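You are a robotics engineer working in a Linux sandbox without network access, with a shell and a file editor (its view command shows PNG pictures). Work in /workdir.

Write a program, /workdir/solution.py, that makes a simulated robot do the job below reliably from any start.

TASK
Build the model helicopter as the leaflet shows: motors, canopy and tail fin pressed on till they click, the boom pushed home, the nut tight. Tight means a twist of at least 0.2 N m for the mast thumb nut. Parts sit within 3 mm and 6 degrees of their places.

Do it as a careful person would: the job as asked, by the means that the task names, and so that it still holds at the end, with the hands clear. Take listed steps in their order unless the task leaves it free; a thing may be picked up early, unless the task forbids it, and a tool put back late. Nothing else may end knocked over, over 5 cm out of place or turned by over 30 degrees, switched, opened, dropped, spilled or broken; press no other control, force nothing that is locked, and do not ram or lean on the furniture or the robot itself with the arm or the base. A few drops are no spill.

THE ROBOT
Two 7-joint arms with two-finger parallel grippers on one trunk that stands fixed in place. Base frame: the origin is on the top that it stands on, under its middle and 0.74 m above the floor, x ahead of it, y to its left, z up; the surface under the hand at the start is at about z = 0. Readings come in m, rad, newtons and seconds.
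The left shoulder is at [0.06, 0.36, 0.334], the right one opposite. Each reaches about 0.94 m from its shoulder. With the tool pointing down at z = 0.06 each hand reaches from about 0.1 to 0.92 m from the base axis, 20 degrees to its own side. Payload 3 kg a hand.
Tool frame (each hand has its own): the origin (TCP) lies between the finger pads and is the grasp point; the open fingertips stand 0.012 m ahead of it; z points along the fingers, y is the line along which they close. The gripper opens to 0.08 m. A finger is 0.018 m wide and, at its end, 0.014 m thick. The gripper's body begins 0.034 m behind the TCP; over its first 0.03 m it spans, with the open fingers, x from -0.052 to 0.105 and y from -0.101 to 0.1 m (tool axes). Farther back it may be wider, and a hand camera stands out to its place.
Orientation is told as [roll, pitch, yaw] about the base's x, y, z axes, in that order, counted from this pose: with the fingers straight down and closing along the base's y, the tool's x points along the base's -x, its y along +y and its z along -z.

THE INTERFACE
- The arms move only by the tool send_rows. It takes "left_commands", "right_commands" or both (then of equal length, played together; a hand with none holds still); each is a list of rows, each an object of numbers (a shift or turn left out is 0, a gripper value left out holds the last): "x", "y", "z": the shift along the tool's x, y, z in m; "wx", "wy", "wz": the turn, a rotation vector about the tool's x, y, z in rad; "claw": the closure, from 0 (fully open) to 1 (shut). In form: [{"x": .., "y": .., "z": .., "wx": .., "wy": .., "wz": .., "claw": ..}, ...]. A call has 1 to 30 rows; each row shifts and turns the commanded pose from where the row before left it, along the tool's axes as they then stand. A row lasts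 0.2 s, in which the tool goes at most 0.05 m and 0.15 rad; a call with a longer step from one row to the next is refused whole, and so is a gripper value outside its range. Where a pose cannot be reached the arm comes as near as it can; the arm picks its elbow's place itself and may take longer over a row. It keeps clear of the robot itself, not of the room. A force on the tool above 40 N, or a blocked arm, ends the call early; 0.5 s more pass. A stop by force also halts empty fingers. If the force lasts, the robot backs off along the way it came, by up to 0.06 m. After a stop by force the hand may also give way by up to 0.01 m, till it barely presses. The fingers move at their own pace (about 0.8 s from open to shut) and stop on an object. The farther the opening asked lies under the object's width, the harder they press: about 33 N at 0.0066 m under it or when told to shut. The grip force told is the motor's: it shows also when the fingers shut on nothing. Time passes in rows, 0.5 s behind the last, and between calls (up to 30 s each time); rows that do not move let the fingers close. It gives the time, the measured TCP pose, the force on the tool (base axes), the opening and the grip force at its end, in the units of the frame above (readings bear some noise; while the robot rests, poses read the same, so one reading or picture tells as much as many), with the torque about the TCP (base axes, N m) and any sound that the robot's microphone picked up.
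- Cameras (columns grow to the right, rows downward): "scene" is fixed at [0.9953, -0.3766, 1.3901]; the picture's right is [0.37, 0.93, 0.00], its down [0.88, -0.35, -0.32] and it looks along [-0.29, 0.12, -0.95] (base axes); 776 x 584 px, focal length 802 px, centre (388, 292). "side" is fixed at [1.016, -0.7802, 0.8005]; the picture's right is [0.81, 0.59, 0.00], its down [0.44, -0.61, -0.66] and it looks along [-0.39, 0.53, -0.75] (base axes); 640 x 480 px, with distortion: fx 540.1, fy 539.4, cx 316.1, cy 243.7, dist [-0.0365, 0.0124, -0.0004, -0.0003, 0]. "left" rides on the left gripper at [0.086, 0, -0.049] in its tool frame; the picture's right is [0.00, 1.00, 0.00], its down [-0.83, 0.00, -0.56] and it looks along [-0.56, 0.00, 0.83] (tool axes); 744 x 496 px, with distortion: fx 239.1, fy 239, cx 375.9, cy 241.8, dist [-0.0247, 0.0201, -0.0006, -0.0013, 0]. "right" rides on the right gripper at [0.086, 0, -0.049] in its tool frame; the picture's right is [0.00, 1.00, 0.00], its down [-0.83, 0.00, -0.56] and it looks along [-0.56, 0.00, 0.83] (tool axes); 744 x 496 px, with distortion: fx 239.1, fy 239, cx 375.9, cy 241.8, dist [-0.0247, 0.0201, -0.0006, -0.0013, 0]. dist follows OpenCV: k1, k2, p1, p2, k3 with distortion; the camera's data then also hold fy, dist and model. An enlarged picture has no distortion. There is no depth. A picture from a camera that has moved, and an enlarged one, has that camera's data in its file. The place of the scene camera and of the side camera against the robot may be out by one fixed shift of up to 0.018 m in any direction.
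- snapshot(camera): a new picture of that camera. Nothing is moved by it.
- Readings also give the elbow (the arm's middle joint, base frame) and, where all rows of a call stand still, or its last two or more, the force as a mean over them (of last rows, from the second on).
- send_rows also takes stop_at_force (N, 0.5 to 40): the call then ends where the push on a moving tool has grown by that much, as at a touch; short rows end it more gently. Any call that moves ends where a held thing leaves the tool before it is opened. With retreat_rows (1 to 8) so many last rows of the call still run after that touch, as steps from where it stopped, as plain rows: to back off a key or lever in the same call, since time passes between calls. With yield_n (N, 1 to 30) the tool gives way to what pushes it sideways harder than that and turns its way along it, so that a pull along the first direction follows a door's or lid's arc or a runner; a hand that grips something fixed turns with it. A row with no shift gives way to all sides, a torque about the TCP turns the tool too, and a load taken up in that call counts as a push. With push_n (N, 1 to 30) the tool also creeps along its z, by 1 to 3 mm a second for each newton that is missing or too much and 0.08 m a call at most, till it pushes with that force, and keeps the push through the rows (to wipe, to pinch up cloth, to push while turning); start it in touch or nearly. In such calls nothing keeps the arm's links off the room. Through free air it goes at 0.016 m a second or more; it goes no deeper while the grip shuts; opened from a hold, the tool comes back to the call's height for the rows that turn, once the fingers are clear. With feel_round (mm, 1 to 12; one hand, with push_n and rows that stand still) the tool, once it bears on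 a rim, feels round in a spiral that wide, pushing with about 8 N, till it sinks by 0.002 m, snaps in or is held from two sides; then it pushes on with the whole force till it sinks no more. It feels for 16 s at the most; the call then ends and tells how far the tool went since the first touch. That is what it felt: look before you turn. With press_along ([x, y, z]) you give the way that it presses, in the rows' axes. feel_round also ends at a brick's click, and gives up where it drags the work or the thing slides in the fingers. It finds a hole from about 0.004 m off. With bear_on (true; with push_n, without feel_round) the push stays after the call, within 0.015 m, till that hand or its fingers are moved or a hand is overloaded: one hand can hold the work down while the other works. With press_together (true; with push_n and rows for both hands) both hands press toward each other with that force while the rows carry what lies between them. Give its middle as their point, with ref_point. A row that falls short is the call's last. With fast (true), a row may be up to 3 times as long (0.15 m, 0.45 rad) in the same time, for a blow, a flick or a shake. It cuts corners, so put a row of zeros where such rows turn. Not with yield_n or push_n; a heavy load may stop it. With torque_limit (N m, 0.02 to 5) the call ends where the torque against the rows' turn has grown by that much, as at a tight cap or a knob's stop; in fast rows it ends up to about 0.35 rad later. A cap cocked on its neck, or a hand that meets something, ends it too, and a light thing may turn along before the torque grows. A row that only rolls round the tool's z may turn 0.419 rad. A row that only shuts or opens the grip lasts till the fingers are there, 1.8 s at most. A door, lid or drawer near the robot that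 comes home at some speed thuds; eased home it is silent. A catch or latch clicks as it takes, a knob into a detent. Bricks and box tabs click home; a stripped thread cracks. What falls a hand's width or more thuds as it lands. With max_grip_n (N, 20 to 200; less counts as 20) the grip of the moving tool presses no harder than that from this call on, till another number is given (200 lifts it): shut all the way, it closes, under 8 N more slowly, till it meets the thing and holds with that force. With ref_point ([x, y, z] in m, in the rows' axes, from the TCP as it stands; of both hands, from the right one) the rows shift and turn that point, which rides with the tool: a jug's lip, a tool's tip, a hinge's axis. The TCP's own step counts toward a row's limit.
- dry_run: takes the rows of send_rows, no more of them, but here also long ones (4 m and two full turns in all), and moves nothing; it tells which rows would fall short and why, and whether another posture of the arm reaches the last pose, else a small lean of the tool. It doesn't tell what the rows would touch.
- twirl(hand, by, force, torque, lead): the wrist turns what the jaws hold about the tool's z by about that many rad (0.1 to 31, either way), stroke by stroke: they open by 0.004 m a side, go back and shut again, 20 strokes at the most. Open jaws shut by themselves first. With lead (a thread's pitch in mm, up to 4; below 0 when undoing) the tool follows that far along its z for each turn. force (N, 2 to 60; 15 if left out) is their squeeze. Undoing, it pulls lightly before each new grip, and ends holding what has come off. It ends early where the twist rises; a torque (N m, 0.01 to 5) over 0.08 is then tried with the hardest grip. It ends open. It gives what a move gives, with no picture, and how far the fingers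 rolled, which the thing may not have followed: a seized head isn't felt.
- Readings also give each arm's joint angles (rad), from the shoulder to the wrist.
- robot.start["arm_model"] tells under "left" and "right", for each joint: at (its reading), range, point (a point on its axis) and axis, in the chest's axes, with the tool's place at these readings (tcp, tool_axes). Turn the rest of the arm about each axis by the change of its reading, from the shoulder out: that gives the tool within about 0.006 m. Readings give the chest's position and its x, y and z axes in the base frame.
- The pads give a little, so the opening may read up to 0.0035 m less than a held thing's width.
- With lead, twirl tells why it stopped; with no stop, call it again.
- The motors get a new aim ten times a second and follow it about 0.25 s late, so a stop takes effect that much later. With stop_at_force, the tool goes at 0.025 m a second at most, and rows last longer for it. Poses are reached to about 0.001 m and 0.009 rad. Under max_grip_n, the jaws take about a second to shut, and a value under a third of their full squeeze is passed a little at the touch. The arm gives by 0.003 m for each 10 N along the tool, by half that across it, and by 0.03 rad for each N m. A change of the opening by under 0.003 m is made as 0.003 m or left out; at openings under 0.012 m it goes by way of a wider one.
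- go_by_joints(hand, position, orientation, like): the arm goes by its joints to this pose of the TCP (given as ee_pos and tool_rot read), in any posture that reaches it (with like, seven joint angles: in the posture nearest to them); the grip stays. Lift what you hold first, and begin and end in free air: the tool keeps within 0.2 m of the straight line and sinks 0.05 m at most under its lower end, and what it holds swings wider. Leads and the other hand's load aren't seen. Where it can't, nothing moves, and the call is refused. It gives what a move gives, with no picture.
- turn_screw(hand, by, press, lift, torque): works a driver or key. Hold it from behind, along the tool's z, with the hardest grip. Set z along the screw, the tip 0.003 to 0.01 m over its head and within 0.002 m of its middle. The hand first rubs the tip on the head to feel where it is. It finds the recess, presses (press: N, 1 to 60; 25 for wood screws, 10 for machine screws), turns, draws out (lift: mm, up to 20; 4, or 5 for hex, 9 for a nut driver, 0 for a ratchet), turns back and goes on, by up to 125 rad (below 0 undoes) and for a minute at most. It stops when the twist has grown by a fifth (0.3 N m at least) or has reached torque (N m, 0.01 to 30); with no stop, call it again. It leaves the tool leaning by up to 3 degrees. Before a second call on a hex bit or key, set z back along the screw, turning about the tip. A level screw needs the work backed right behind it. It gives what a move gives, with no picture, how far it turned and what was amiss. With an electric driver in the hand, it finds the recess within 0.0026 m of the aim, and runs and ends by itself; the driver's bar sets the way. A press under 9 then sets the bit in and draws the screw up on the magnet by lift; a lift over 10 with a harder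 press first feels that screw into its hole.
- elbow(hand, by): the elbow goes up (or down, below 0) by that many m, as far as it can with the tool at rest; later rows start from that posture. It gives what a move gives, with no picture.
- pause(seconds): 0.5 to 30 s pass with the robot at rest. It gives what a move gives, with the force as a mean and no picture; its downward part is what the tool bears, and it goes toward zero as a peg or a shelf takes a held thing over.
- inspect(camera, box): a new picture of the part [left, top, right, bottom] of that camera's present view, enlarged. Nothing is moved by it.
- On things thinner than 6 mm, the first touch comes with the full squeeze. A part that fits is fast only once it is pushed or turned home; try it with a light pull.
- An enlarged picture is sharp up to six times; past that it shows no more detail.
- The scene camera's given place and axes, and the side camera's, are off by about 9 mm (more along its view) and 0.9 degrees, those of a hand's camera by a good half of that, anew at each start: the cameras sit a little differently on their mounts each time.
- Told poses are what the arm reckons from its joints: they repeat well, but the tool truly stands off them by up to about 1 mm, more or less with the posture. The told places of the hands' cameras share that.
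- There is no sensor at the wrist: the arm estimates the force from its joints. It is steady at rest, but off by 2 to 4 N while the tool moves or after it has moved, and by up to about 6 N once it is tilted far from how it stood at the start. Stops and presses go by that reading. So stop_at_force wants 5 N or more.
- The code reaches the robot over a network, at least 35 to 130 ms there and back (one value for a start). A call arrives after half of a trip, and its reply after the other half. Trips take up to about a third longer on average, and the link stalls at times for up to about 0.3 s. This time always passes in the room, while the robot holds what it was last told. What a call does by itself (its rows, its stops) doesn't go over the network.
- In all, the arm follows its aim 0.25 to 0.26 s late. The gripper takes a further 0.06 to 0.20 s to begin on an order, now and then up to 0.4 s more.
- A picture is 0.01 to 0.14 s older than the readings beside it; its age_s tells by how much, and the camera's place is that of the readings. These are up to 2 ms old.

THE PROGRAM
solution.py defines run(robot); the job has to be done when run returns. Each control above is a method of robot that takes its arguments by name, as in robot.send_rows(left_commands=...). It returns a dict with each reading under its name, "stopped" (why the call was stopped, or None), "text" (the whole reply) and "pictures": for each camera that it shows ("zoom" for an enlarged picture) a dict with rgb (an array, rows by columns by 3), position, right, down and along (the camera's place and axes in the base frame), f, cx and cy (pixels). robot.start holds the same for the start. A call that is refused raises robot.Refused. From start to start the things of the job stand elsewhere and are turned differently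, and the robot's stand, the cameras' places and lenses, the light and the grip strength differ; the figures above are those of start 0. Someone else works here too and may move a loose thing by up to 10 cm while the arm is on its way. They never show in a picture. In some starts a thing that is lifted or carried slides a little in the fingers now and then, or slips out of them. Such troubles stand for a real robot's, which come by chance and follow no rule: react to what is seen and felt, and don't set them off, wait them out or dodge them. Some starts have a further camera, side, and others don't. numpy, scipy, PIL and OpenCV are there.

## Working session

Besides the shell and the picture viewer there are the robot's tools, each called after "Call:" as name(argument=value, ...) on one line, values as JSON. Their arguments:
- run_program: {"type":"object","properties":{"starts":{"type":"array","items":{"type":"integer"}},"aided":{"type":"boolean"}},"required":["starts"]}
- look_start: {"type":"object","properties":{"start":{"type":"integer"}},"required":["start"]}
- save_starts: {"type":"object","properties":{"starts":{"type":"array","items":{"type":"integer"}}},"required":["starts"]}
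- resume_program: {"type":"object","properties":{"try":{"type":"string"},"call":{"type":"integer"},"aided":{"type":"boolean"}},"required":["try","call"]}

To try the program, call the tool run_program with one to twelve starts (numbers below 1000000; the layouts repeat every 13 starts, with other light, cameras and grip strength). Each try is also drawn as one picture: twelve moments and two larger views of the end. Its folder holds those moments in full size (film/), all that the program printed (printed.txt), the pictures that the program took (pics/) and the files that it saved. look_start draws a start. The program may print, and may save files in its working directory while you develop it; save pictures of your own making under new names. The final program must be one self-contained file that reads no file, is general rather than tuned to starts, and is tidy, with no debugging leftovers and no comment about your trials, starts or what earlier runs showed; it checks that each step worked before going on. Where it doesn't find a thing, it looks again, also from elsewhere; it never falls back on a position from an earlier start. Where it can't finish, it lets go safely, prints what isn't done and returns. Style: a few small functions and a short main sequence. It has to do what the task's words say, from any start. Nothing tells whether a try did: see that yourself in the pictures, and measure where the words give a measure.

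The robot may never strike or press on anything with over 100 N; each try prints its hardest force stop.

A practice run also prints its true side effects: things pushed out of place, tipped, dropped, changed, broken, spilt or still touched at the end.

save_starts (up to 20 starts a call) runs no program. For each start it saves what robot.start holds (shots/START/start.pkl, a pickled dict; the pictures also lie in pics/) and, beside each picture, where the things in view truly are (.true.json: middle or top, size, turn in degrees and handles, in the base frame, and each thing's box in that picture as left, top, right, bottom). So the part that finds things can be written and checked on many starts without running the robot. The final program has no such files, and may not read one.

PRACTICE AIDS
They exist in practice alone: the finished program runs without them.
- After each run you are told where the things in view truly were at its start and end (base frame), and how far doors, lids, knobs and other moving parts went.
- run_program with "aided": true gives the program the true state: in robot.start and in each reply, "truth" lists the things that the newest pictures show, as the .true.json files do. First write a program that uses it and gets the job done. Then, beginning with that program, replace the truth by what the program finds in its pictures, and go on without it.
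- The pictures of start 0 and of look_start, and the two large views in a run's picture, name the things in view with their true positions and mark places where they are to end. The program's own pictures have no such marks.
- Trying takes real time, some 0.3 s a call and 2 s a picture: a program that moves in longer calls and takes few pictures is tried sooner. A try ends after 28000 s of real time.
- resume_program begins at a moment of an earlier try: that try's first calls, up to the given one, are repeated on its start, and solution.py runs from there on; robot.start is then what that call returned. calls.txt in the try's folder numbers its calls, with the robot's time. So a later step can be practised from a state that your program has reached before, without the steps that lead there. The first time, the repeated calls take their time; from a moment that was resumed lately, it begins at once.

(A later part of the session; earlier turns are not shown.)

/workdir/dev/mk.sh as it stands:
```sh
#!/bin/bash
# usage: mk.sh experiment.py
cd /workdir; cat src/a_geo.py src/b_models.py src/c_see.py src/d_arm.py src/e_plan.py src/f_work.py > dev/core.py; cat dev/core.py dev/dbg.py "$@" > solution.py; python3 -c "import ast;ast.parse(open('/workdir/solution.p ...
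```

```bash
cd /workdir; cat src/d_arm.py src/f_work.py
```

```text
# ---------------------------------------------------------------- the arms

PALM, BODY = Shape(HAND[:1], 20), Shape(HAND, 20)


@functools.cache
def jaws(opening):
    return Shape(fingers(opening), 20)


def grip_pose(place, heading, lean):
    """Tool pose with the camera's side toward the heading and the fingers leaning that way."""
    return level(*place, heading) @ frame(turn=(180, 0, 0)) @ frame(turn=(0, lean, 0))


def heading_of(tool):
    return np.degrees(np.arctan2(tool[0, 1], -tool[1, 1]))


def camera_pose(data):
    pose = frame(1000 * np.array(data['position']))
    pose[:3, :3] = Rotation.from_matrix(np.c_[data['right'], data['down'], data['along']]).as_matrix()
    return pose


def rows_along(poses):
    steps = (inv(a) @ b for a, b in zip(poses, poses[1:]))
    return [dict(zip(('x', 'y', 'z', 'wx', 'wy', 'wz'), np.r_[s[:3, 3] / 1000, np.radians(turn_of(s))].tolist()))
            for s in steps]


class Arm:
    """One arm with its gripper and hand camera."""

    def __init__(self, robot, side):
        self.robot, self.side, self.reply = robot, side, robot.start
        self.lens = robot.start['pictures'][side]
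        self.least_heading = -75 if side == 'left' else 25
        self.mount, self.correction = inv(self.pose) @ camera_pose(self.lens), np.eye(4)
        self.shoulder = 1000 * np.add(robot.start['arm_model'][side]['point'][0], robot.start['chest position'])
        self.parking = grip_pose((430, self.shoulder[1] * 1.35 - 110, 340), 180, 0)
        self.aim, self.unloaded, self.clicked = self.pose, self.force, False
        self.other = None
        self.part = self.width = None       # the name of what it carries, and the opening that holds it
        self.taken = self.held = None       # the load's pose against the tool: as grasped, and as last seen
        self.steadies = None                # the step whose part it holds still

    @property
    def pose(self):
        pose = frame(1000 * np.array(self.reply[self.side + '_ee_pos']))
        pose[:3, :3] = Rotation.from_euler('xyz', self.reply[self.side + '_tool_rot']).as_matrix() * (-1, 1, -1)
        return pose

    @property
    def opening(self):
        return 1000 * self.reply[self.side + '_opening']

    @property
    def force(self):
        return np.array(self.reply[self.side + '_ft_force'])

    def shapes(self):
        """The hand and its load, each with its pose against the tool."""
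        load = [(PARTS[self.part], self.held)] if self.part else []
        return [(jaws(round(self.opening)), np.eye(4)), *load]

    def heading(self, pose):
        """The pose's heading, counted within the range through which this wrist can roll."""
        return (heading_of(pose) - self.least_heading) % 360 + self.least_heading

    def path(self, goals, step=45, swing_step=7.5):
        """Poses at most a row apart that lead from the present aim through the goals."""
        poses = [self.aim]
        for goal in goals:
            here = poses[-1]
            shift, swing = goal[:3, 3] - here[:3, 3], self.heading(goal) - self.heading(here)
            tilt = turn_of(inv(level(yaw=swing) @ here) @ goal)
            count = int(max(norm(shift) / step, np.hypot(swing, norm(tilt)) / swing_step)) + 1
            for share in np.arange(1, count + 1) / count:
                poses.append(level(*(here[:3, 3] + share * shift), share * swing) @ frame(-here[:3, 3]) @ here
                             @ frame(turn=share * tilt))
        return poses

    def reaches(self, *goals):
        self.other.make_way()
        reply = self.robot.dry_run(**{self.side + '_commands': rows_along(self.path(goals, 1000, 80))})
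        return 'every row is in reach' in reply['text']

    def send(self, rows, **options):
        """Plays rows and tells why they were stopped, if they were."""
        for first in range(0, len(rows), 30):
            self.reply = self.robot.send_rows(**{self.side + '_commands': rows[first:first + 30]}, **options)
            self.clicked |= bool(re.search('heard.*(snap|click)', self.reply['text']))
            lost = self.part and abs(self.opening - self.width) > 2.5
            if self.reply['stopped'] or lost:
                self.aim = self.pose
                if lost:
                    self.width = self.opening
                    raise Trouble(f'the {self.part} slipped in the fingers')
                return self.reply['stopped']

    def follow(self, *goals, step=45, **options):
        rows, self.aim = rows_along(self.path(goals, step)), goals[-1]
        return self.send(rows, **options)

    def catch_up(self):
        """Draws the aim toward the measured pose, and tells how far the two were apart."""
        miss = inv(self.aim) @ self.pose
        apart = max(norm(miss[:3, 3]), 2 * norm(turn_of(miss)))
        gain = 1 if apart > 2.5 else 0.6
        self.aim = self.aim @ frame(gain * miss[:3, 3], gain * turn_of(miss))
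        return apart

    def move(self, *goals, **options):
        """Moves through free air and makes sure of the arrival."""
        for _ in range(3):
            stopped = self.follow(*goals, **options)
            apart, goals = self.catch_up(), goals[-1:]
            if not stopped and apart < 2.5:
                return
            if stopped or apart > 25:
                break
        raise Trouble(f'the {self.side} arm did not get where it should ({stopped or "out of reach"})')

    def settle(self, goal, tip=(0, 0, 0)):
        """Moves to a pose and corrects till a point that rides with the tool stands close to its place."""
        for _ in range(5):
            self.move(goal, step=15)
            if norm(apply(goal, tip) - apply(self.pose, tip)) < 0.5:
                break
        self.unloaded = self.force

    def rise(self, height):
        """Goes straight up to a height, or as far as the arm reaches."""
        if height > self.aim[2, 3] + 2:
            self.follow(level(z=height - self.aim[2, 3]) @ self.aim)
            self.catch_up()

    def make_way(self):
        """Goes to its own side, unless it holds something."""
        if not (self.part or self.steadies) and norm(self.aim[:3, 3] - self.parking[:3, 3]) > 10:
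            self.rise(300)
            self.move(self.parking)

    def open_to(self, width, **options):
        self.send([{'claw': float(np.clip(1 - width / 80, 0, 1))}], **options)

    def bear(self, way, force, stroke=8):
        """Creeps along a straight line till the tool pushes that hard, or till something clicks."""
        start, self.clicked = self.pose, False
        outward = unit((start[:3, 3] - self.shoulder) * (1, 1, 0))      # a downward push makes the arm give this way
        for _ in range(25):
            felt, gone = self.force - self.unloaded, (self.pose - start)[:3, 3]
            push, drift = -felt @ way, 0.08 * felt - gone
            if abs(force - push) < 1.5 or self.clicked or abs(gone @ way) > stroke:
                break
            step = 0.3 * np.clip(force - push, -6, 6) * (way + 0.3 * way[2] * (push > 2) * outward)
            if self.follow(frame(step + drift - (drift @ way) * way) @ self.aim):
                break

    def relax(self):
        """Gives way till the tool no longer pushes on anything."""
        for _ in range(8):
            felt = self.force - self.unloaded
            if norm(felt) < 3:
                break
            self.follow(frame(felt * (0.2, 0.2, 0.3)) @ self.aim)
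        self.aim = self.pose

    def feel_in(self, way, force):
        """Feels round for the hole that the load has missed, and pushes it in."""
        self.send([{}] * 10, push_n=force, press_along=(self.aim[:3, :3].T @ way).tolist(), feel_round=2.5)
        self.relax()

    def twist(self, torque):
        """Gives what lies between the fingers one stroke with the hardest grip; tells whether it withstood the torque."""
        start = self.aim
        self.open_to(0)
        stopped = self.send([{'wz': 0.04}] * 16, torque_limit=torque)
        self.aim = self.pose
        self.open_to(34)
        self.move(start)
        return 'torque' in (stopped or '')

    def look(self, points, margin=8):
        """An enlarged picture of the points."""
        size, f = np.array(self.lens['rgb'].shape[1::-1]), self.lens['f']
        seen = apply(inv(self.pose @ self.mount @ self.correction), points)
        pixels = seen[:, :2] / seen[:, 2:].clip(20) * f + (self.lens['cx'], self.lens['cy'])
        low, high = pixels.min(0).clip(0, size), pixels.max(0).clip(0, size)
        half = size / 2 * np.clip(((high - low + 2 * margin * f / seen[:, 2].clip(20).min()) / size).max(), 1 / 6, 1)
        middle = np.clip((low + high) / 2, half, size - half)
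        window = np.r_[middle - half, middle + half].round().astype(int).tolist()
        data = self.robot.inspect(camera=self.side, box=window)['pictures']['zoom']
        picture = Picture(data, camera_pose(data) @ self.correction)
        picture.tool = camera_pose(data) @ inv(self.mount)
        picture.blockers = [(PALM, picture.tool), (jaws(round(self.opening)), picture.tool)]
        return picture

    def calibrate(self):
        """Finds how the camera sits on its mount from pictures of the fingers, if need be against another ground."""
        self.rise(330)
        for _ in range(2):
            views = []
            for width in (12, 44, 80):
                self.open_to(width)
                shape = Shape(fingers(self.opening))
                picture = self.look(apply(self.pose, shape.points), 16)
                picture.pose, picture.blockers = CAMERA, []
                views.append((picture, shape))
            pose, share = match(views, np.eye(4), (24, 24, 24, 0, 0, 0), (9, 9, 9, 1, 1, 1))
            if share > 0.4:
                self.correction = inv(self.mount) @ inv(pose) @ CAMERA
                return
            self.make_way()
        raise Trouble(f'the {self.side} camera does not show the fingers clearly')

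    def overview(self, x, y):
        """A view from above of the table around a place."""
        self.other.make_way()
        self.rise(330)
        self.move(grip_pose((x, y, 330), 180, 15))
        corners = [(x + dx, y + dy) for dx in (-250, 0) for dy in (-380, 0)]
        tiles = [self.look(box(a, a + 250, b, b + 380, MAT, MAT)[0], 5) for a, b in corners]
        return TopView(tiles, corners[0], (500, 760))


# ---------------------------------------------------------------- looking closely

def measure(arm, what, bodies, pose, pivot, reach, spans, doubt, blockers=()):
    """Looks at the bodies within reach of a pivot and corrects their pose; spans and doubt are in the pivot's axes."""
    shape = Shape([apply(inv(pivot) @ pose, body) for body in bodies], max(0.5, min(reach / 50, 2)), reach)
    picture = arm.look(apply(pivot, shape.points), max(spans[:3]) + 2)
    picture.blockers += blockers
    found, share = match([(picture, shape)], pivot, spans, doubt)
    if share < 0.25:
        raise Trouble(f'the {what} is not where it was')
    return found @ inv(pivot) @ pose, picture


def locate_part(bench, arm, name, point, turn=10):
    """Corrects the pose of a loose part by a look around a point; turn is how far its rim may have gone round."""
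    part, pose = PARTS[name], bench.loose[name]
    turn *= bool(part.period or pose[2, 2] < 0.98)
    height, tilt = (0.3, 0.02) if np.abs(pose[2, :3]).max() > 0.99999 else (1.5, 3)
    bench.loose[name], _ = measure(arm, name, part.bodies, pose, frame(point), 70, (10, 10, 0, 0, 0, turn),
                                   (5, 5, height, tilt, tilt, turn + 0.02))


def glance(bench, name):
    """Finds from nearby which way a small part is turned."""
    part, (x, y, z) = PARTS[name], bench.loose[name][:3, 3]
    arm = bench.nearest_arm((x, y))
    bench.travel(arm, bench.clear_above(arm, grip_pose((x - 30, y, 130), 180, 0), bench.obstacles()))
    locate_part(bench, arm, name, (x, y, z), max(10, np.radians(part.period / 2) * part.radius))


def locate_model(bench, arm, point, reach, without=None):
    """Corrects the pose of the helicopter by a look around a point: widely, or closely after that."""
    spans, doubt = ((12, 12, 0, 0, 0, 8), (5, 5, 0.5, 0.02, 0.02, 3)) if reach > 50 else (
        (2, 2, 0, 0, 0, 0), (1, 1, 0.02, 0.02, 0.02, 0.02))
    blockers = [(PARTS[arm.part], arm.pose @ arm.held)] if arm.part else []
    blockers += [(PARTS[without], bench.poses()[without])] if without else []
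    bench.loose['chassis'], _ = measure(arm, 'helicopter', bench.model(without), bench.loose['chassis'], frame(point),
                                        reach, spans, doubt, blockers)


def locate_load(arm):
    """Corrects the pose of the carried part against the tool, as it may have slid or turned between the pads."""
    part, pads = PARTS[arm.part], level(*arm.pose[:3, 3], heading_of(arm.pose))
    turn = np.radians(15) * min(part.radius, 110) * bool(part.period)
    pose, picture = measure(arm, arm.part, part.bodies, arm.pose @ arm.taken, pads, 110 if part.period else 30,
                            (12, 0, 12, 0, 6 if part.period else 2, turn), (2, 0.2, 1.5, 0.1, 2, 10 if turn else 0.02))
    arm.held = inv(picture.tool) @ pose


def seen_in_place(bench, step, aside):
    """Tells by a look from above whether a part is at its seat, and notes how far short of it."""
    part, along = PARTS[step.name], np.abs(step.way)
    x, y, _ = apply(bench.loose['chassis'] @ step.seat, part.points.mean(0))
    arm = bench.nearest_arm((x, y))
    bench.travel(arm, grip_pose((x - 35, y + aside, 250), 180, 0))
    locate_model(bench, arm, apply(bench.loose['chassis'], (*step.seat[:2, 3], 40)), 130, step.name)
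    seat, model = bench.loose['chassis'] @ step.seat, (Shape(bench.model(step.name), 20), bench.loose['chassis'])
    with contextlib.suppress(Trouble):
        spans = (*(2 + max(8, step.slack) * along), 0, 0, 14 * bool(part.period))
        doubt = (*(0.4 + 3 * along), 0.5, 0.5, 5 if part.period else 0.02)
        miss = inv(seat) @ measure(arm, step.name, part.bodies, seat, seat, 200, spans, doubt, [model])[0]
        short = -miss[:3, 3] @ step.way
        if step.name == 'boom' and short > 1.5:
            bench.home.discard(step.name)
        if norm(miss[:3, 3] * (1 - along)) < 2.5 and abs(short) < max(5, step.slack) and norm(turn_of(miss)) < 5:
            bench.fitted[step.name] = step.seat if is_done(bench, step) else step.seat @ frame(short * along)
            return True
    return False


def is_done(bench, step):
    """Whether a part that is on the helicopter needs no more pressing or tightening."""
    return step.name in bench.home or not (step.press or step.name == 'nut')


def check(bench, step):
    """Makes sure that a part sits in its place, with a second look from elsewhere if the first leaves a doubt."""
    if not any(seen_in_place(bench, step, aside) for aside in (0, 45)):
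        if step.name not in bench.home:
            bench.lost[step.name] = bench.loose['chassis'] @ bench.fitted.pop(step.name)
        raise Trouble(f'the {step.name} does not sit right')
    if not is_done(bench, step):
        raise Trouble(f'the {step.name} is not fast')


# ---------------------------------------------------------------- handling

def approach(bench, arm, name, grip, opening):
    """Brings the hand to a pose against a part, corrected by a close look."""
    bench.travel(arm, level(z=45) @ bench.poses()[name] @ grip)
    arm.open_to(opening)
    point = (bench.poses()[name] @ grip)[:3, 3]
    if name in bench.loose:
        locate_part(bench, arm, name, point)
    else:
        locate_model(bench, arm, point, 100)
    goal = bench.poses()[name] @ grip
    arm.move(level(z=40) @ goal)
    arm.move(level(z=2) @ goal, step=5, stop_at_force=10)
    arm.settle(goal)


def grasp(bench, arm, name, grip):
    width = width_of(name, grip)
    approach(bench, arm, name, grip, width + SPARE)
    arm.open_to(0)
    if not max(1, width - 4) < arm.opening < width + 2.5:
        raise Trouble(f'the fingers missed the {name}')


def take(bench, arm, name, grip):
    grasp(bench, arm, name, grip)
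    arm.part, arm.width = name, arm.opening
    arm.taken = arm.held = inv(grip)
    del bench.loose[name]
    arm.move(level(z=30) @ arm.aim, step=10)


def release(arm):
    arm.part = None
    arm.open_to(arm.opening + SPARE)
    arm.move(level(z=30) @ arm.aim, step=10)


def put_down(bench, arm, step):
    """Leaves the carried part on a free spot of the mat."""
    spot = bench.free_spot(arm, step)
    bench.travel(arm, level(z=25) @ spot @ inv(arm.held))
    arm.follow(level(z=-2) @ spot @ inv(arm.held), step=2.5, stop_at_force=7)
    bench.loose[arm.part] = spot
    release(arm)


def steady(bench, step):
    """Has the other hand hold the helicopter still: by the fin against a twist, else down by its canopy."""
    for arm in set(bench.arms) - set(bench.workers(step)):
        if not arm.steadies:
            grasp(bench, arm, step.steady.name, bench.best_grip(step.steady, [arm])[1])
            arm.steadies = step.steady
        if step.steady is NOSE:
            arm.send([{}])
            arm.bear(DOWN, 24)


def let_go(bench):
    """Frees the hand that steadies the helicopter."""
    for arm in bench.arms:
        if arm.steadies:
            arm.send([{}])
            arm.relax()
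            arm.steadies = None
            release(arm)
            arm.make_way()


def slide_on(bench, arm, step, way, seated):
    """Slides the carried part from just before its entry toward its seat; tells how far short it has stopped."""
    def gap():
        return (seated[:3, 3] - arm.pose[:3, 3]) @ way - drop_of(step)

    for goal, pace in ((max(step.depth - 7 - drop_of(step), 0), 1.2), (0, 4)):
        if gap() > goal + 1 and arm.follow(frame(-way * (goal + drop_of(step))) @ seated, step=pace, stop_at_force=9):
            break
    if gap() > min(step.slack, 4.5) and step.seat[:2, 3].any():
        steady(bench, step)
        arm.feel_in(way, 24 if step.name == 'boom' else 11)
    return gap()


def insert(bench, arm, step, seat):
    """Puts the carried part on the helicopter and lets go; where it is blocked, tries again a little aside."""
    way = bench.loose['chassis'][:3, :3] @ step.way

    def tool_at(gap):
        return frame(-way * gap) @ bench.loose['chassis'] @ seat @ inv(arm.held)

    entry = (bench.loose['chassis'] @ seat)[:3, 3] - way * step.depth
    bench.travel(arm, bench.viewpoint(arm, tool_at(step.depth + 12), entry, way))
    steady(bench, step)
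    locate_model(bench, arm, entry * (1, 1, 0) + (0, 0, 50), 130)
    locate_model(bench, arm, (bench.loose['chassis'] @ seat)[:3, 3] - way * step.depth, 30)
    bench.travel(arm, tool_at(step.depth + 12))
    for k in range(7):
        locate_load(arm)
        aside = frame(Rotation.from_rotvec(way * k * 2.4).apply(unit(np.cross(way, (1, 1, 1)))) * 0.65 * k ** 0.5)
        arm.settle(aside @ tool_at(step.depth + 3), arm.held[:3, 3])
        gap = slide_on(bench, arm, step, way, aside @ tool_at(0))
        if gap < step.slack:
            bench.fitted[step.name] = step.seat @ frame(np.abs(step.way) * max(0, gap))
            return release(arm)
        arm.move(frame(-way * (step.depth + 12 - drop_of(step) - gap)) @ arm.aim, step=10)
    raise Trouble(f'the {step.name} does not go on')


def shift(bench, step):
    """Takes a part from above, however it lies, to a place where it can be held as needed."""
    up = at_rest(PARTS[step.name], bench.loose[step.name])[2, :3].round()
    hold = step.hold + (9 * DOWN + 8 * up) * (1 - up[2])
    arm, grip = bench.best_grip(step._replace(hold=hold, leans=(0, 20, 40), headings=SQUARE, tip=90 * np.cross(up, DOWN)),
                                bench.arms)
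    take(bench, arm, step.name, grip)
    put_down(bench, arm, step)


def put_on(bench, step):
    """Takes a loose part to its seat."""
    part, upright = PARTS[step.name], bench.loose[step.name][2, 2]
    if upright < -0.7:
        raise Trouble(f'the {step.name} lies upside down')
    if part.radius < 55 and (part.period or upright < 0.98):
        glance(bench, step.name)
    plan = bench.plan(step)
    if not plan:
        shift(bench, step)
        plan = bench.plan(step)
    if not plan:
        raise Trouble(f'no grip gets the {step.name} to its place')
    arm, grip, seat = plan
    take(bench, arm, step.name, grip)
    arm.clicked = False
    insert(bench, arm, step, seat)
    if step.clicks and arm.clicked:
        bench.home.add(step.name)


def press(bench, step):
    """Presses a part home with the fingertips."""
    place, opening, force = step.press
    steady(bench, step)
    arm, grip = bench.best_grip(step._replace(hold=place, leans=step.leans[:1] if step.steady else (35,)),
                                bench.workers(step), opening)
    approach(bench, arm, step.name, grip, opening)
    start = arm.aim
    arm.bear(bench.loose['chassis'][:3, :3] @ step.way, force, 5 + step.slack + 14 * bool(step.steady))
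    if arm.clicked or not step.clicks:
        bench.home.add(step.name)
    arm.move(start, level(z=40) @ start, step=10)


def tighten(bench, step):
    """Runs the nut down, then twists it with the hardest grip till the wrist feels that it is tight."""
    arm, grip = bench.best_grip(step._replace(headings=SQUARE), bench.workers(step))
    steady(bench, step)
    approach(bench, arm, step.name, grip, 36)
    start, lowest = arm.aim, (bench.loose['chassis'] @ step.seat @ grip)[2, 3]
    for turns in range(2, 14, 2):
        arm.reply = arm.robot.twirl(hand=arm.side, by=4 * np.pi, lead=1.0, torque=0.2)
        stiff, arm.aim = 'rose' in arm.reply['text'], arm.pose
        arm.settle(level(z=max(-turns, lowest - start[2, 3])) @ start)
        if (stiff or turns > 8) and sum(arm.twist(0.28) for _ in range(3)) > 1:
            bench.home.add(step.name)
            break
    arm.move(level(z=30) @ arm.aim, step=10)


# ---------------------------------------------------------------- the job

def fit(bench, step):
    if step.name not in bench.fitted:
        put_on(bench, step)
    if not is_done(bench, step):
        (press if step.press else tighten)(bench, step)
    let_go(bench)
    check(bench, step)


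def free_hands(bench, step):
    """Gets both hands empty and out of the way."""
    let_go(bench)
    for arm in bench.arms:
        name, arm.part = arm.part, None
        if name:
            arm.open_to(0)
            if arm.opening > 1:
                arm.part, arm.width = name, arm.opening
                put_down(bench, arm, step)
            bench.lost[name] = bench.loose.pop(name, arm.pose @ arm.held)
        if arm.aim[2, 3] < 240:
            arm.open_to(arm.opening + SPARE)
        arm.rise(300)


def persist(bench, step):
    """Does a step; after a failure, looks over the board again, each time from elsewhere, and tries anew."""
    deadline = bench.clock() + 600
    for attempt, aside in enumerate((0, 0, 50, -50, 25, -25, 0, 50)):
        try:
            if attempt:
                free_hands(bench, step)
            if attempt > 1 and step.name in bench.loose:
                bench.lost[step.name] = bench.loose.pop(step.name)
            if attempt or bench.pegs is None:
                bench.survey(aside)
            return fit(bench, step)
        except (Trouble, bench.refused) as trouble:
            reason = trouble
        if bench.clock() > deadline:
            break
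    raise Trouble(reason)


def run(robot):
    bench, left = Bench(robot), list(STEPS)
    try:
        for arm in bench.arms:
            arm.calibrate()
        while left:
            persist(bench, left[0])
            left.pop(0)
    except (Trouble, robot.Refused) as trouble:
        print(f'Not done: {", ".join(step.name for step in left)}; {trouble}.')
    with contextlib.suppress(Trouble, robot.Refused):
        free_hands(bench, left[0] if left else None)
        for arm in bench.arms:
            arm.make_way()
```

```bash
cd /workdir; dev/mk.sh dev/y3.py; cat dev/dbg.py dev/y3.py; free -m
```

```text
# ======== dev only
import pickle, time, traceback
np.set_printoptions(suppress=True, precision=2, linewidth=170)
def p6(T): return np.r_[T[:3, 3], turn_of(T)]
def draw(items, out, cols=4, sc=.6):
    ims = []
    for tag, pic, shape, pose in items:
        im = cv2.resize(pic.rgb.clip(0, 255).astype(np.uint8), None, fx=sc * 744 / pic.size[0], fy=sc * 744 / pic.size[0], interpolation=cv2.INTER_AREA)
        for u in pic.edges(shape, pose)[1] * sc * 744 / pic.size[0] - 0.5:
            cv2.circle(im, (int(u[0] * 16), int(u[1] * 16)), 9, (255, 0, 255), -1, cv2.LINE_AA, 4)
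        cv2.putText(im, tag, (3, 14), 0, .5, (255, 255, 0), 1); ims.append(im)
    h = max(i.shape[0] for i in ims); w = max(i.shape[1] for i in ims)
    W = np.zeros((h * ((len(ims) + cols - 1) // cols), w * cols, 3), np.uint8)
    for k, i in enumerate(ims): W[(k // cols) * h:(k // cols) * h + i.shape[0], (k % cols) * w:(k % cols) * w + i.shape[1]] = i
    cv2.imwrite(out, W[..., ::-1])
LOG, NOW = [], dict(tag='', calls=0, step='', clock=0)
NAMES = {'chassis': 'helicopter chassis', 'battery': 'flight battery', 'canopy': 'helicopter canopy', 'white gear': 'white main gear', 'grey gear': 'grey main gear',
         'sleeve': 'mast sleeve', 'boom': 'tail boom', 'fin': 'tail fin', 'nut': 'mast thumb nut'}
LINES, JOINTS, T0, LIMIT = [], [], time.time(), 7200
def say(*a):
    LINES.append(' '.join(map(str, ('%4d %4.0fs' % (NOW['calls'], NOW['clock']), *a))))
    if a[0] == 'TROUBLE' or str(a[0]).startswith('END'): print(LINES[-1][:110])
    if NOW.get('live'): open('log.txt', 'a').write(LINES[-1] + '\n')
    else: print(LINES[-1])
class Spy:
    def __init__(s, robot): s._r = robot; s.start = robot.start; s.Refused = robot.Refused
    def __getattr__(s, name):
        def call(**k):
            if time.time() - T0 > LIMIT: raise RuntimeError('watchdog')
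            r = getattr(s._r, name)(**k); NOW['calls'] += 1; NOW['clock'] = r.get('clock', NOW['clock'])
            if 'truth' in r and r['truth']: NOW.setdefault('truth', {}).update({t['name']: t for t in r['truth']})
            side = k.get('hand') or ('left' if 'left_commands' in k else 'right')
            if name == 'send_rows': JOINTS.append((NOW['calls'], side, r[side + '_ee_pos'], r[side + '_tool_rot'], r[side + '_joint angles'], r[side + '_elbow'], 'leant' in r['text']))
            extra = [l.replace('the force on the tool changed by as much as was asked', 'force').split('; the commanded')[0][:130] for l in r['text'].split('\n') if l.startswith(('heard', 'stopped', 'fingers', 'the right', 'the left'))]
            if NOW.get('all') and name == 'send_rows': say('      .', side, np.array(r[side + '_ee_pos']) * 1000, r[side + '_ft_force'])
            if name == 'dry_run':
                if 'every row is in reach' not in r['text']: say('   dry', side, r['text'][:150].replace('\n', ' '))
            elif extra or 'push_n' in k or 'torque_limit' in k:
                say('   ', name, side, {a: b for a, b in k.items() if a in ('push_n', 'stop_at_force', 'feel_round', 'torque_limit')}, np.array(r.get(side + '_ee_pos', 0)) * 1000, 'F', r.get(side + '_ft_force'), 'open', r.get(side + '_opening'), extra)
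            return r
        return call
def hook(owner, name, after=None, before=None):
    old = getattr(owner, name) if owner else globals()[name]
    def new(*a, **k):
        if before: before(*a, **k)
        out = old(*a, **k)
        if after: after(out, *a, **k)
        return out
    setattr(owner, name, new) if owner else globals().__setitem__(name, new)
def _m(out, views, expected, spans, doubt, step=2.0):
    import sys
    names = [f.name for f in traceback.extract_stack()[:-2] if f.name not in ('new', 'measure')]
    names = ['', ''] + names; tag = names[-1].replace('locate_', '') + ':' + names[-2] + ' ' + NOW['step']
    say('  fit', len(LOG), tag, 'sh %.2f' % out[1], 'd', p6(inv(expected) @ out[0]), 'at', out[0][:3, 3])
    p, s = views[-1]
    e = dict(rgb=cv2.imencode('.jpg', p.rgb.clip(0, 255).astype(np.uint8), [cv2.IMWRITE_JPEG_QUALITY, 97, cv2.IMWRITE_JPEG_SAMPLING_FACTOR, cv2.IMWRITE_JPEG_SAMPLING_FACTOR_444])[1], f=p.f, cx=p.centre[0], cy=p.centre[1])
    f32 = lambda bs: [np.float32(b) for b in bs]
    rec = (f'{len(LOG)} {tag} {out[1]:.2f}', e, p.pose, getattr(p, 'tool', None), [(f32(b.bodies), T) for b, T in p.blockers], f32(s.bodies), s.radius, out[0], expected, spans, doubt)
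    LOG.append(0)
    if NOW.get('live'): pickle.dump(rec, open('log.pkl', 'ab'))
hook(None, 'match', _m)
def _t(name):
    t = NOW.get('truth', {}).get(NAMES.get(name, name))
    return t and (t['centre'], t['yaw'], t['tilt'], t['foot_top_z'])
def _step(bench, step):
    NOW['step'] = step.name; say('=====', step.name, 'real %.0f' % (time.time() - T0))
    pickle.dump((NOW['calls'], state_of(bench)), open(f'state_{NOW["calls"]}.pkl', 'wb'))
def state_of(b): return dict(loose=dict(b.loose), lost=dict(b.lost), fitted=dict(b.fitted), home=set(b.home), board=b.board, pegs=b.pegs, arms=[dict(mount=a.mount, correction=a.correction, aim=a.aim, shoulder=a.shoulder, lens={k: v for k, v in a.lens.items() if k in ('f', 'cx', 'cy')}) for a in b.arms])
hook(None, 'fit', before=_step, after=lambda o, b, s: _t(s.name) and say('  TRUTH', _t(s.name), _t('chassis')))
hook(None, 'find', lambda o, v, p, *a: say('  find', [n for n in PARTS if PARTS[n] is p], '%.2f' % o[1], o[0] is not None and np.r_[o[0][:3, 3], yaw_of(o[0]), o[0][2, 2]]))
def _g(arm, pose, grip): return f'{arm.side} head {arm.heading(pose @ grip):.0f} lean {np.degrees(np.arccos(np.clip(-(pose @ grip)[2, 2], -1, 1))):.0f}'
hook(Bench, 'plan', lambda o, b, s: say('  plan', o and (_g(o[0], b.loose[s.name], o[1]), _g(o[0], b.loose['chassis'] @ o[2], o[1]))))
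hook(Bench, 'best_grip', lambda o, b, s, *a: say('  grip', s.name, _g(o[0], b.poses()[s.name], o[1])))
hook(Bench, 'viewpoint', lambda o, b, arm, hover, *a: say('  view', apply(level(yaw=-heading_of(hover)), o[:3, 3] - hover[:3, 3])))
hook(Bench, 'free_spot', lambda o, *a: say('  spot', o[:3, 3], yaw_of(o)))
hook(None, 'slide_on', lambda o, b, arm, s, way, seated: say('  GAP %.1f' % o, 'lateral', (arm.pose - seated)[:3, 3], 'F', arm.reply[arm.side + '_ft_force']))
hook(None, 'grasp', lambda o, b, arm, n, g, **k: say('  held', n, '%.1f of %.1f' % (arm.opening, width_of(n, g)), arm.reply[arm.side + '_gripper_force']))
def _f(a): return a.side, a.pose[:3, 3], 'F', a.force - a.unloaded, 'aim', (a.aim - a.pose)[:3, 3]
hook(Arm, 'bear', lambda o, a, way, f, *r: say('  bear', f, *_f(a), a.clicked), lambda a, *r: say('  pre ', *_f(a)))
hook(Arm, 'relax', lambda o, a: say('  relaxed', *_f(a)), lambda a: say('  relax', *_f(a)))
hook(Arm, 'twist', lambda o, a, t: say('  twist', o, _t('nut')))
def _tilt(T): return np.degrees(np.arccos(np.clip(T[2, 2], -1, 1)))
hook(None, 'find_fallen', lambda o, v, p, *a: say('  fallen %.2f' % o[1], apply(o[0], (p.corners.min(0) + p.corners.max(0)) / 2), 'tilt %.0f' % _tilt(o[0])))
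def _sought(o, b, n, views):
    p = PARTS[n]; say('  SOUGHT', n, apply(b.loose[n], (p.corners.min(0) + p.corners.max(0)) / 2), 'tilt %.1f' % _tilt(b.loose[n]), 'low %.1f' % p.lowest(b.loose[n]), 'TRUTH', _t(n))
def _keep(b, n, views):
    if NOW.get('live'): pickle.dump(dict(name=n, state=state_of(b), truth=dict(NOW.get('truth', {})), views=[(cv2.imencode('.png', v.rgb.clip(0, 255).astype(np.uint8))[1], v.f, v.centre, v.pose, np.packbits(v.unclaimed)) for v in views]), open(f'seek_{NOW["calls"]}.pkl', 'wb'))
hook(Bench, 'seek', _sought, _keep)
_init = Trouble.__init__
Trouble.__init__ = lambda s, *a: (say('TROUBLE', *a), _init(s, *a))[1]
def resumed(robot, path):
    """A bench from a saved state, with the arms where they are now."""
    st = pickle.load(open('/workdir/runs/' + path + '.pkl', 'rb'))[1]
    reply = robot.pause(seconds=0.5); b = Bench.__new__(Bench)
    b.lost = {}; b.__dict__.update({k: v for k, v in st.items() if k != 'arms'}, refused=robot.Refused, arms=[])
    for side, a in zip(('left', 'right'), st['arms']):
        arm = Arm.__new__(Arm); arm.__dict__.update(a, robot=robot, side=side, reply=reply, least_heading=-75 if side == 'left' else 25, clicked=False, part=None, held=None, taken=None, width=None, steadies=None)
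        arm.lens = dict(a['lens'], rgb=np.zeros((496, 744, 1), bool)); arm.parking = grip_pose((430, arm.shoulder[1] * 1.35 - 110, 340), 180, 0)
        arm.aim, arm.unloaded = arm.pose, arm.force; b.arms.append(arm)
    b.arms[1].other, b.arms[0].other = b.arms
    return b
_run = run
def run(robot):
    import resource
    t = time.time(); NOW['live'] = True
    try: _run(Spy(robot))
    finally: say('END real %.0f s cpu %.0f s mem %d' % (time.time() - t, time.process_time(), resource.getrusage(0).ru_maxrss // 1000)); pickle.dump(JOINTS, open('joints.pkl', 'wb'))

import os
K = int(os.getcwd().split('start')[-1].split('_')[0].split('/')[0]) if 'start' in os.getcwd() else 0
PLANS = [['red motor', 'white gear', 'boom', 'sleeve', 'nut'], ['blue motor', 'canopy', 'swash plate', 'yellow rotor', 'fin'], ['red motor', 'blue motor', 'battery', 'grey gear', 'black rotor', 'sleeve', 'balance bar']]
DROPS, RNG = list(PLANS[K % 3]) if 100 <= K < 200 else [], np.random.default_rng(K)
hook(Bench, 'travel', lambda *a: NOW.update(carry=False), lambda b, arm, goal: NOW.update(carry=arm.part in DROPS))
_send = Arm.send
def _drop(arm, rows, **o):
    if NOW.get('carry') and arm.part in DROPS:
        k = min(int(RNG.integers(2, 9)), len(rows) // 2); rows = rows[:k + 3]; rows[k]['claw'] = 1 - (arm.opening + 7) / 80
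        DROPS.remove(arm.part); NOW['carry'] = False; say('DROP', arm.part, k)
    return _send(arm, rows, **o)
Arm.send = _drop
_persist = persist
def persist(b, step):
    try: _persist(b, step)
    except Trouble:
        if not (100 <= K < 200 and step.name in ('red motor', 'blue motor', 'battery')): raise
        free_hands(b, step); b.lost.pop(step.name, None); b.loose.pop(step.name, None); PARTS.pop(step.name) if step.name not in b.fitted else 0; say('SKIP')
               total        used        free      shared  buff/cache   available
Mem:            3984         316        3751          13          81        3668
Swap:              0           0           0
```

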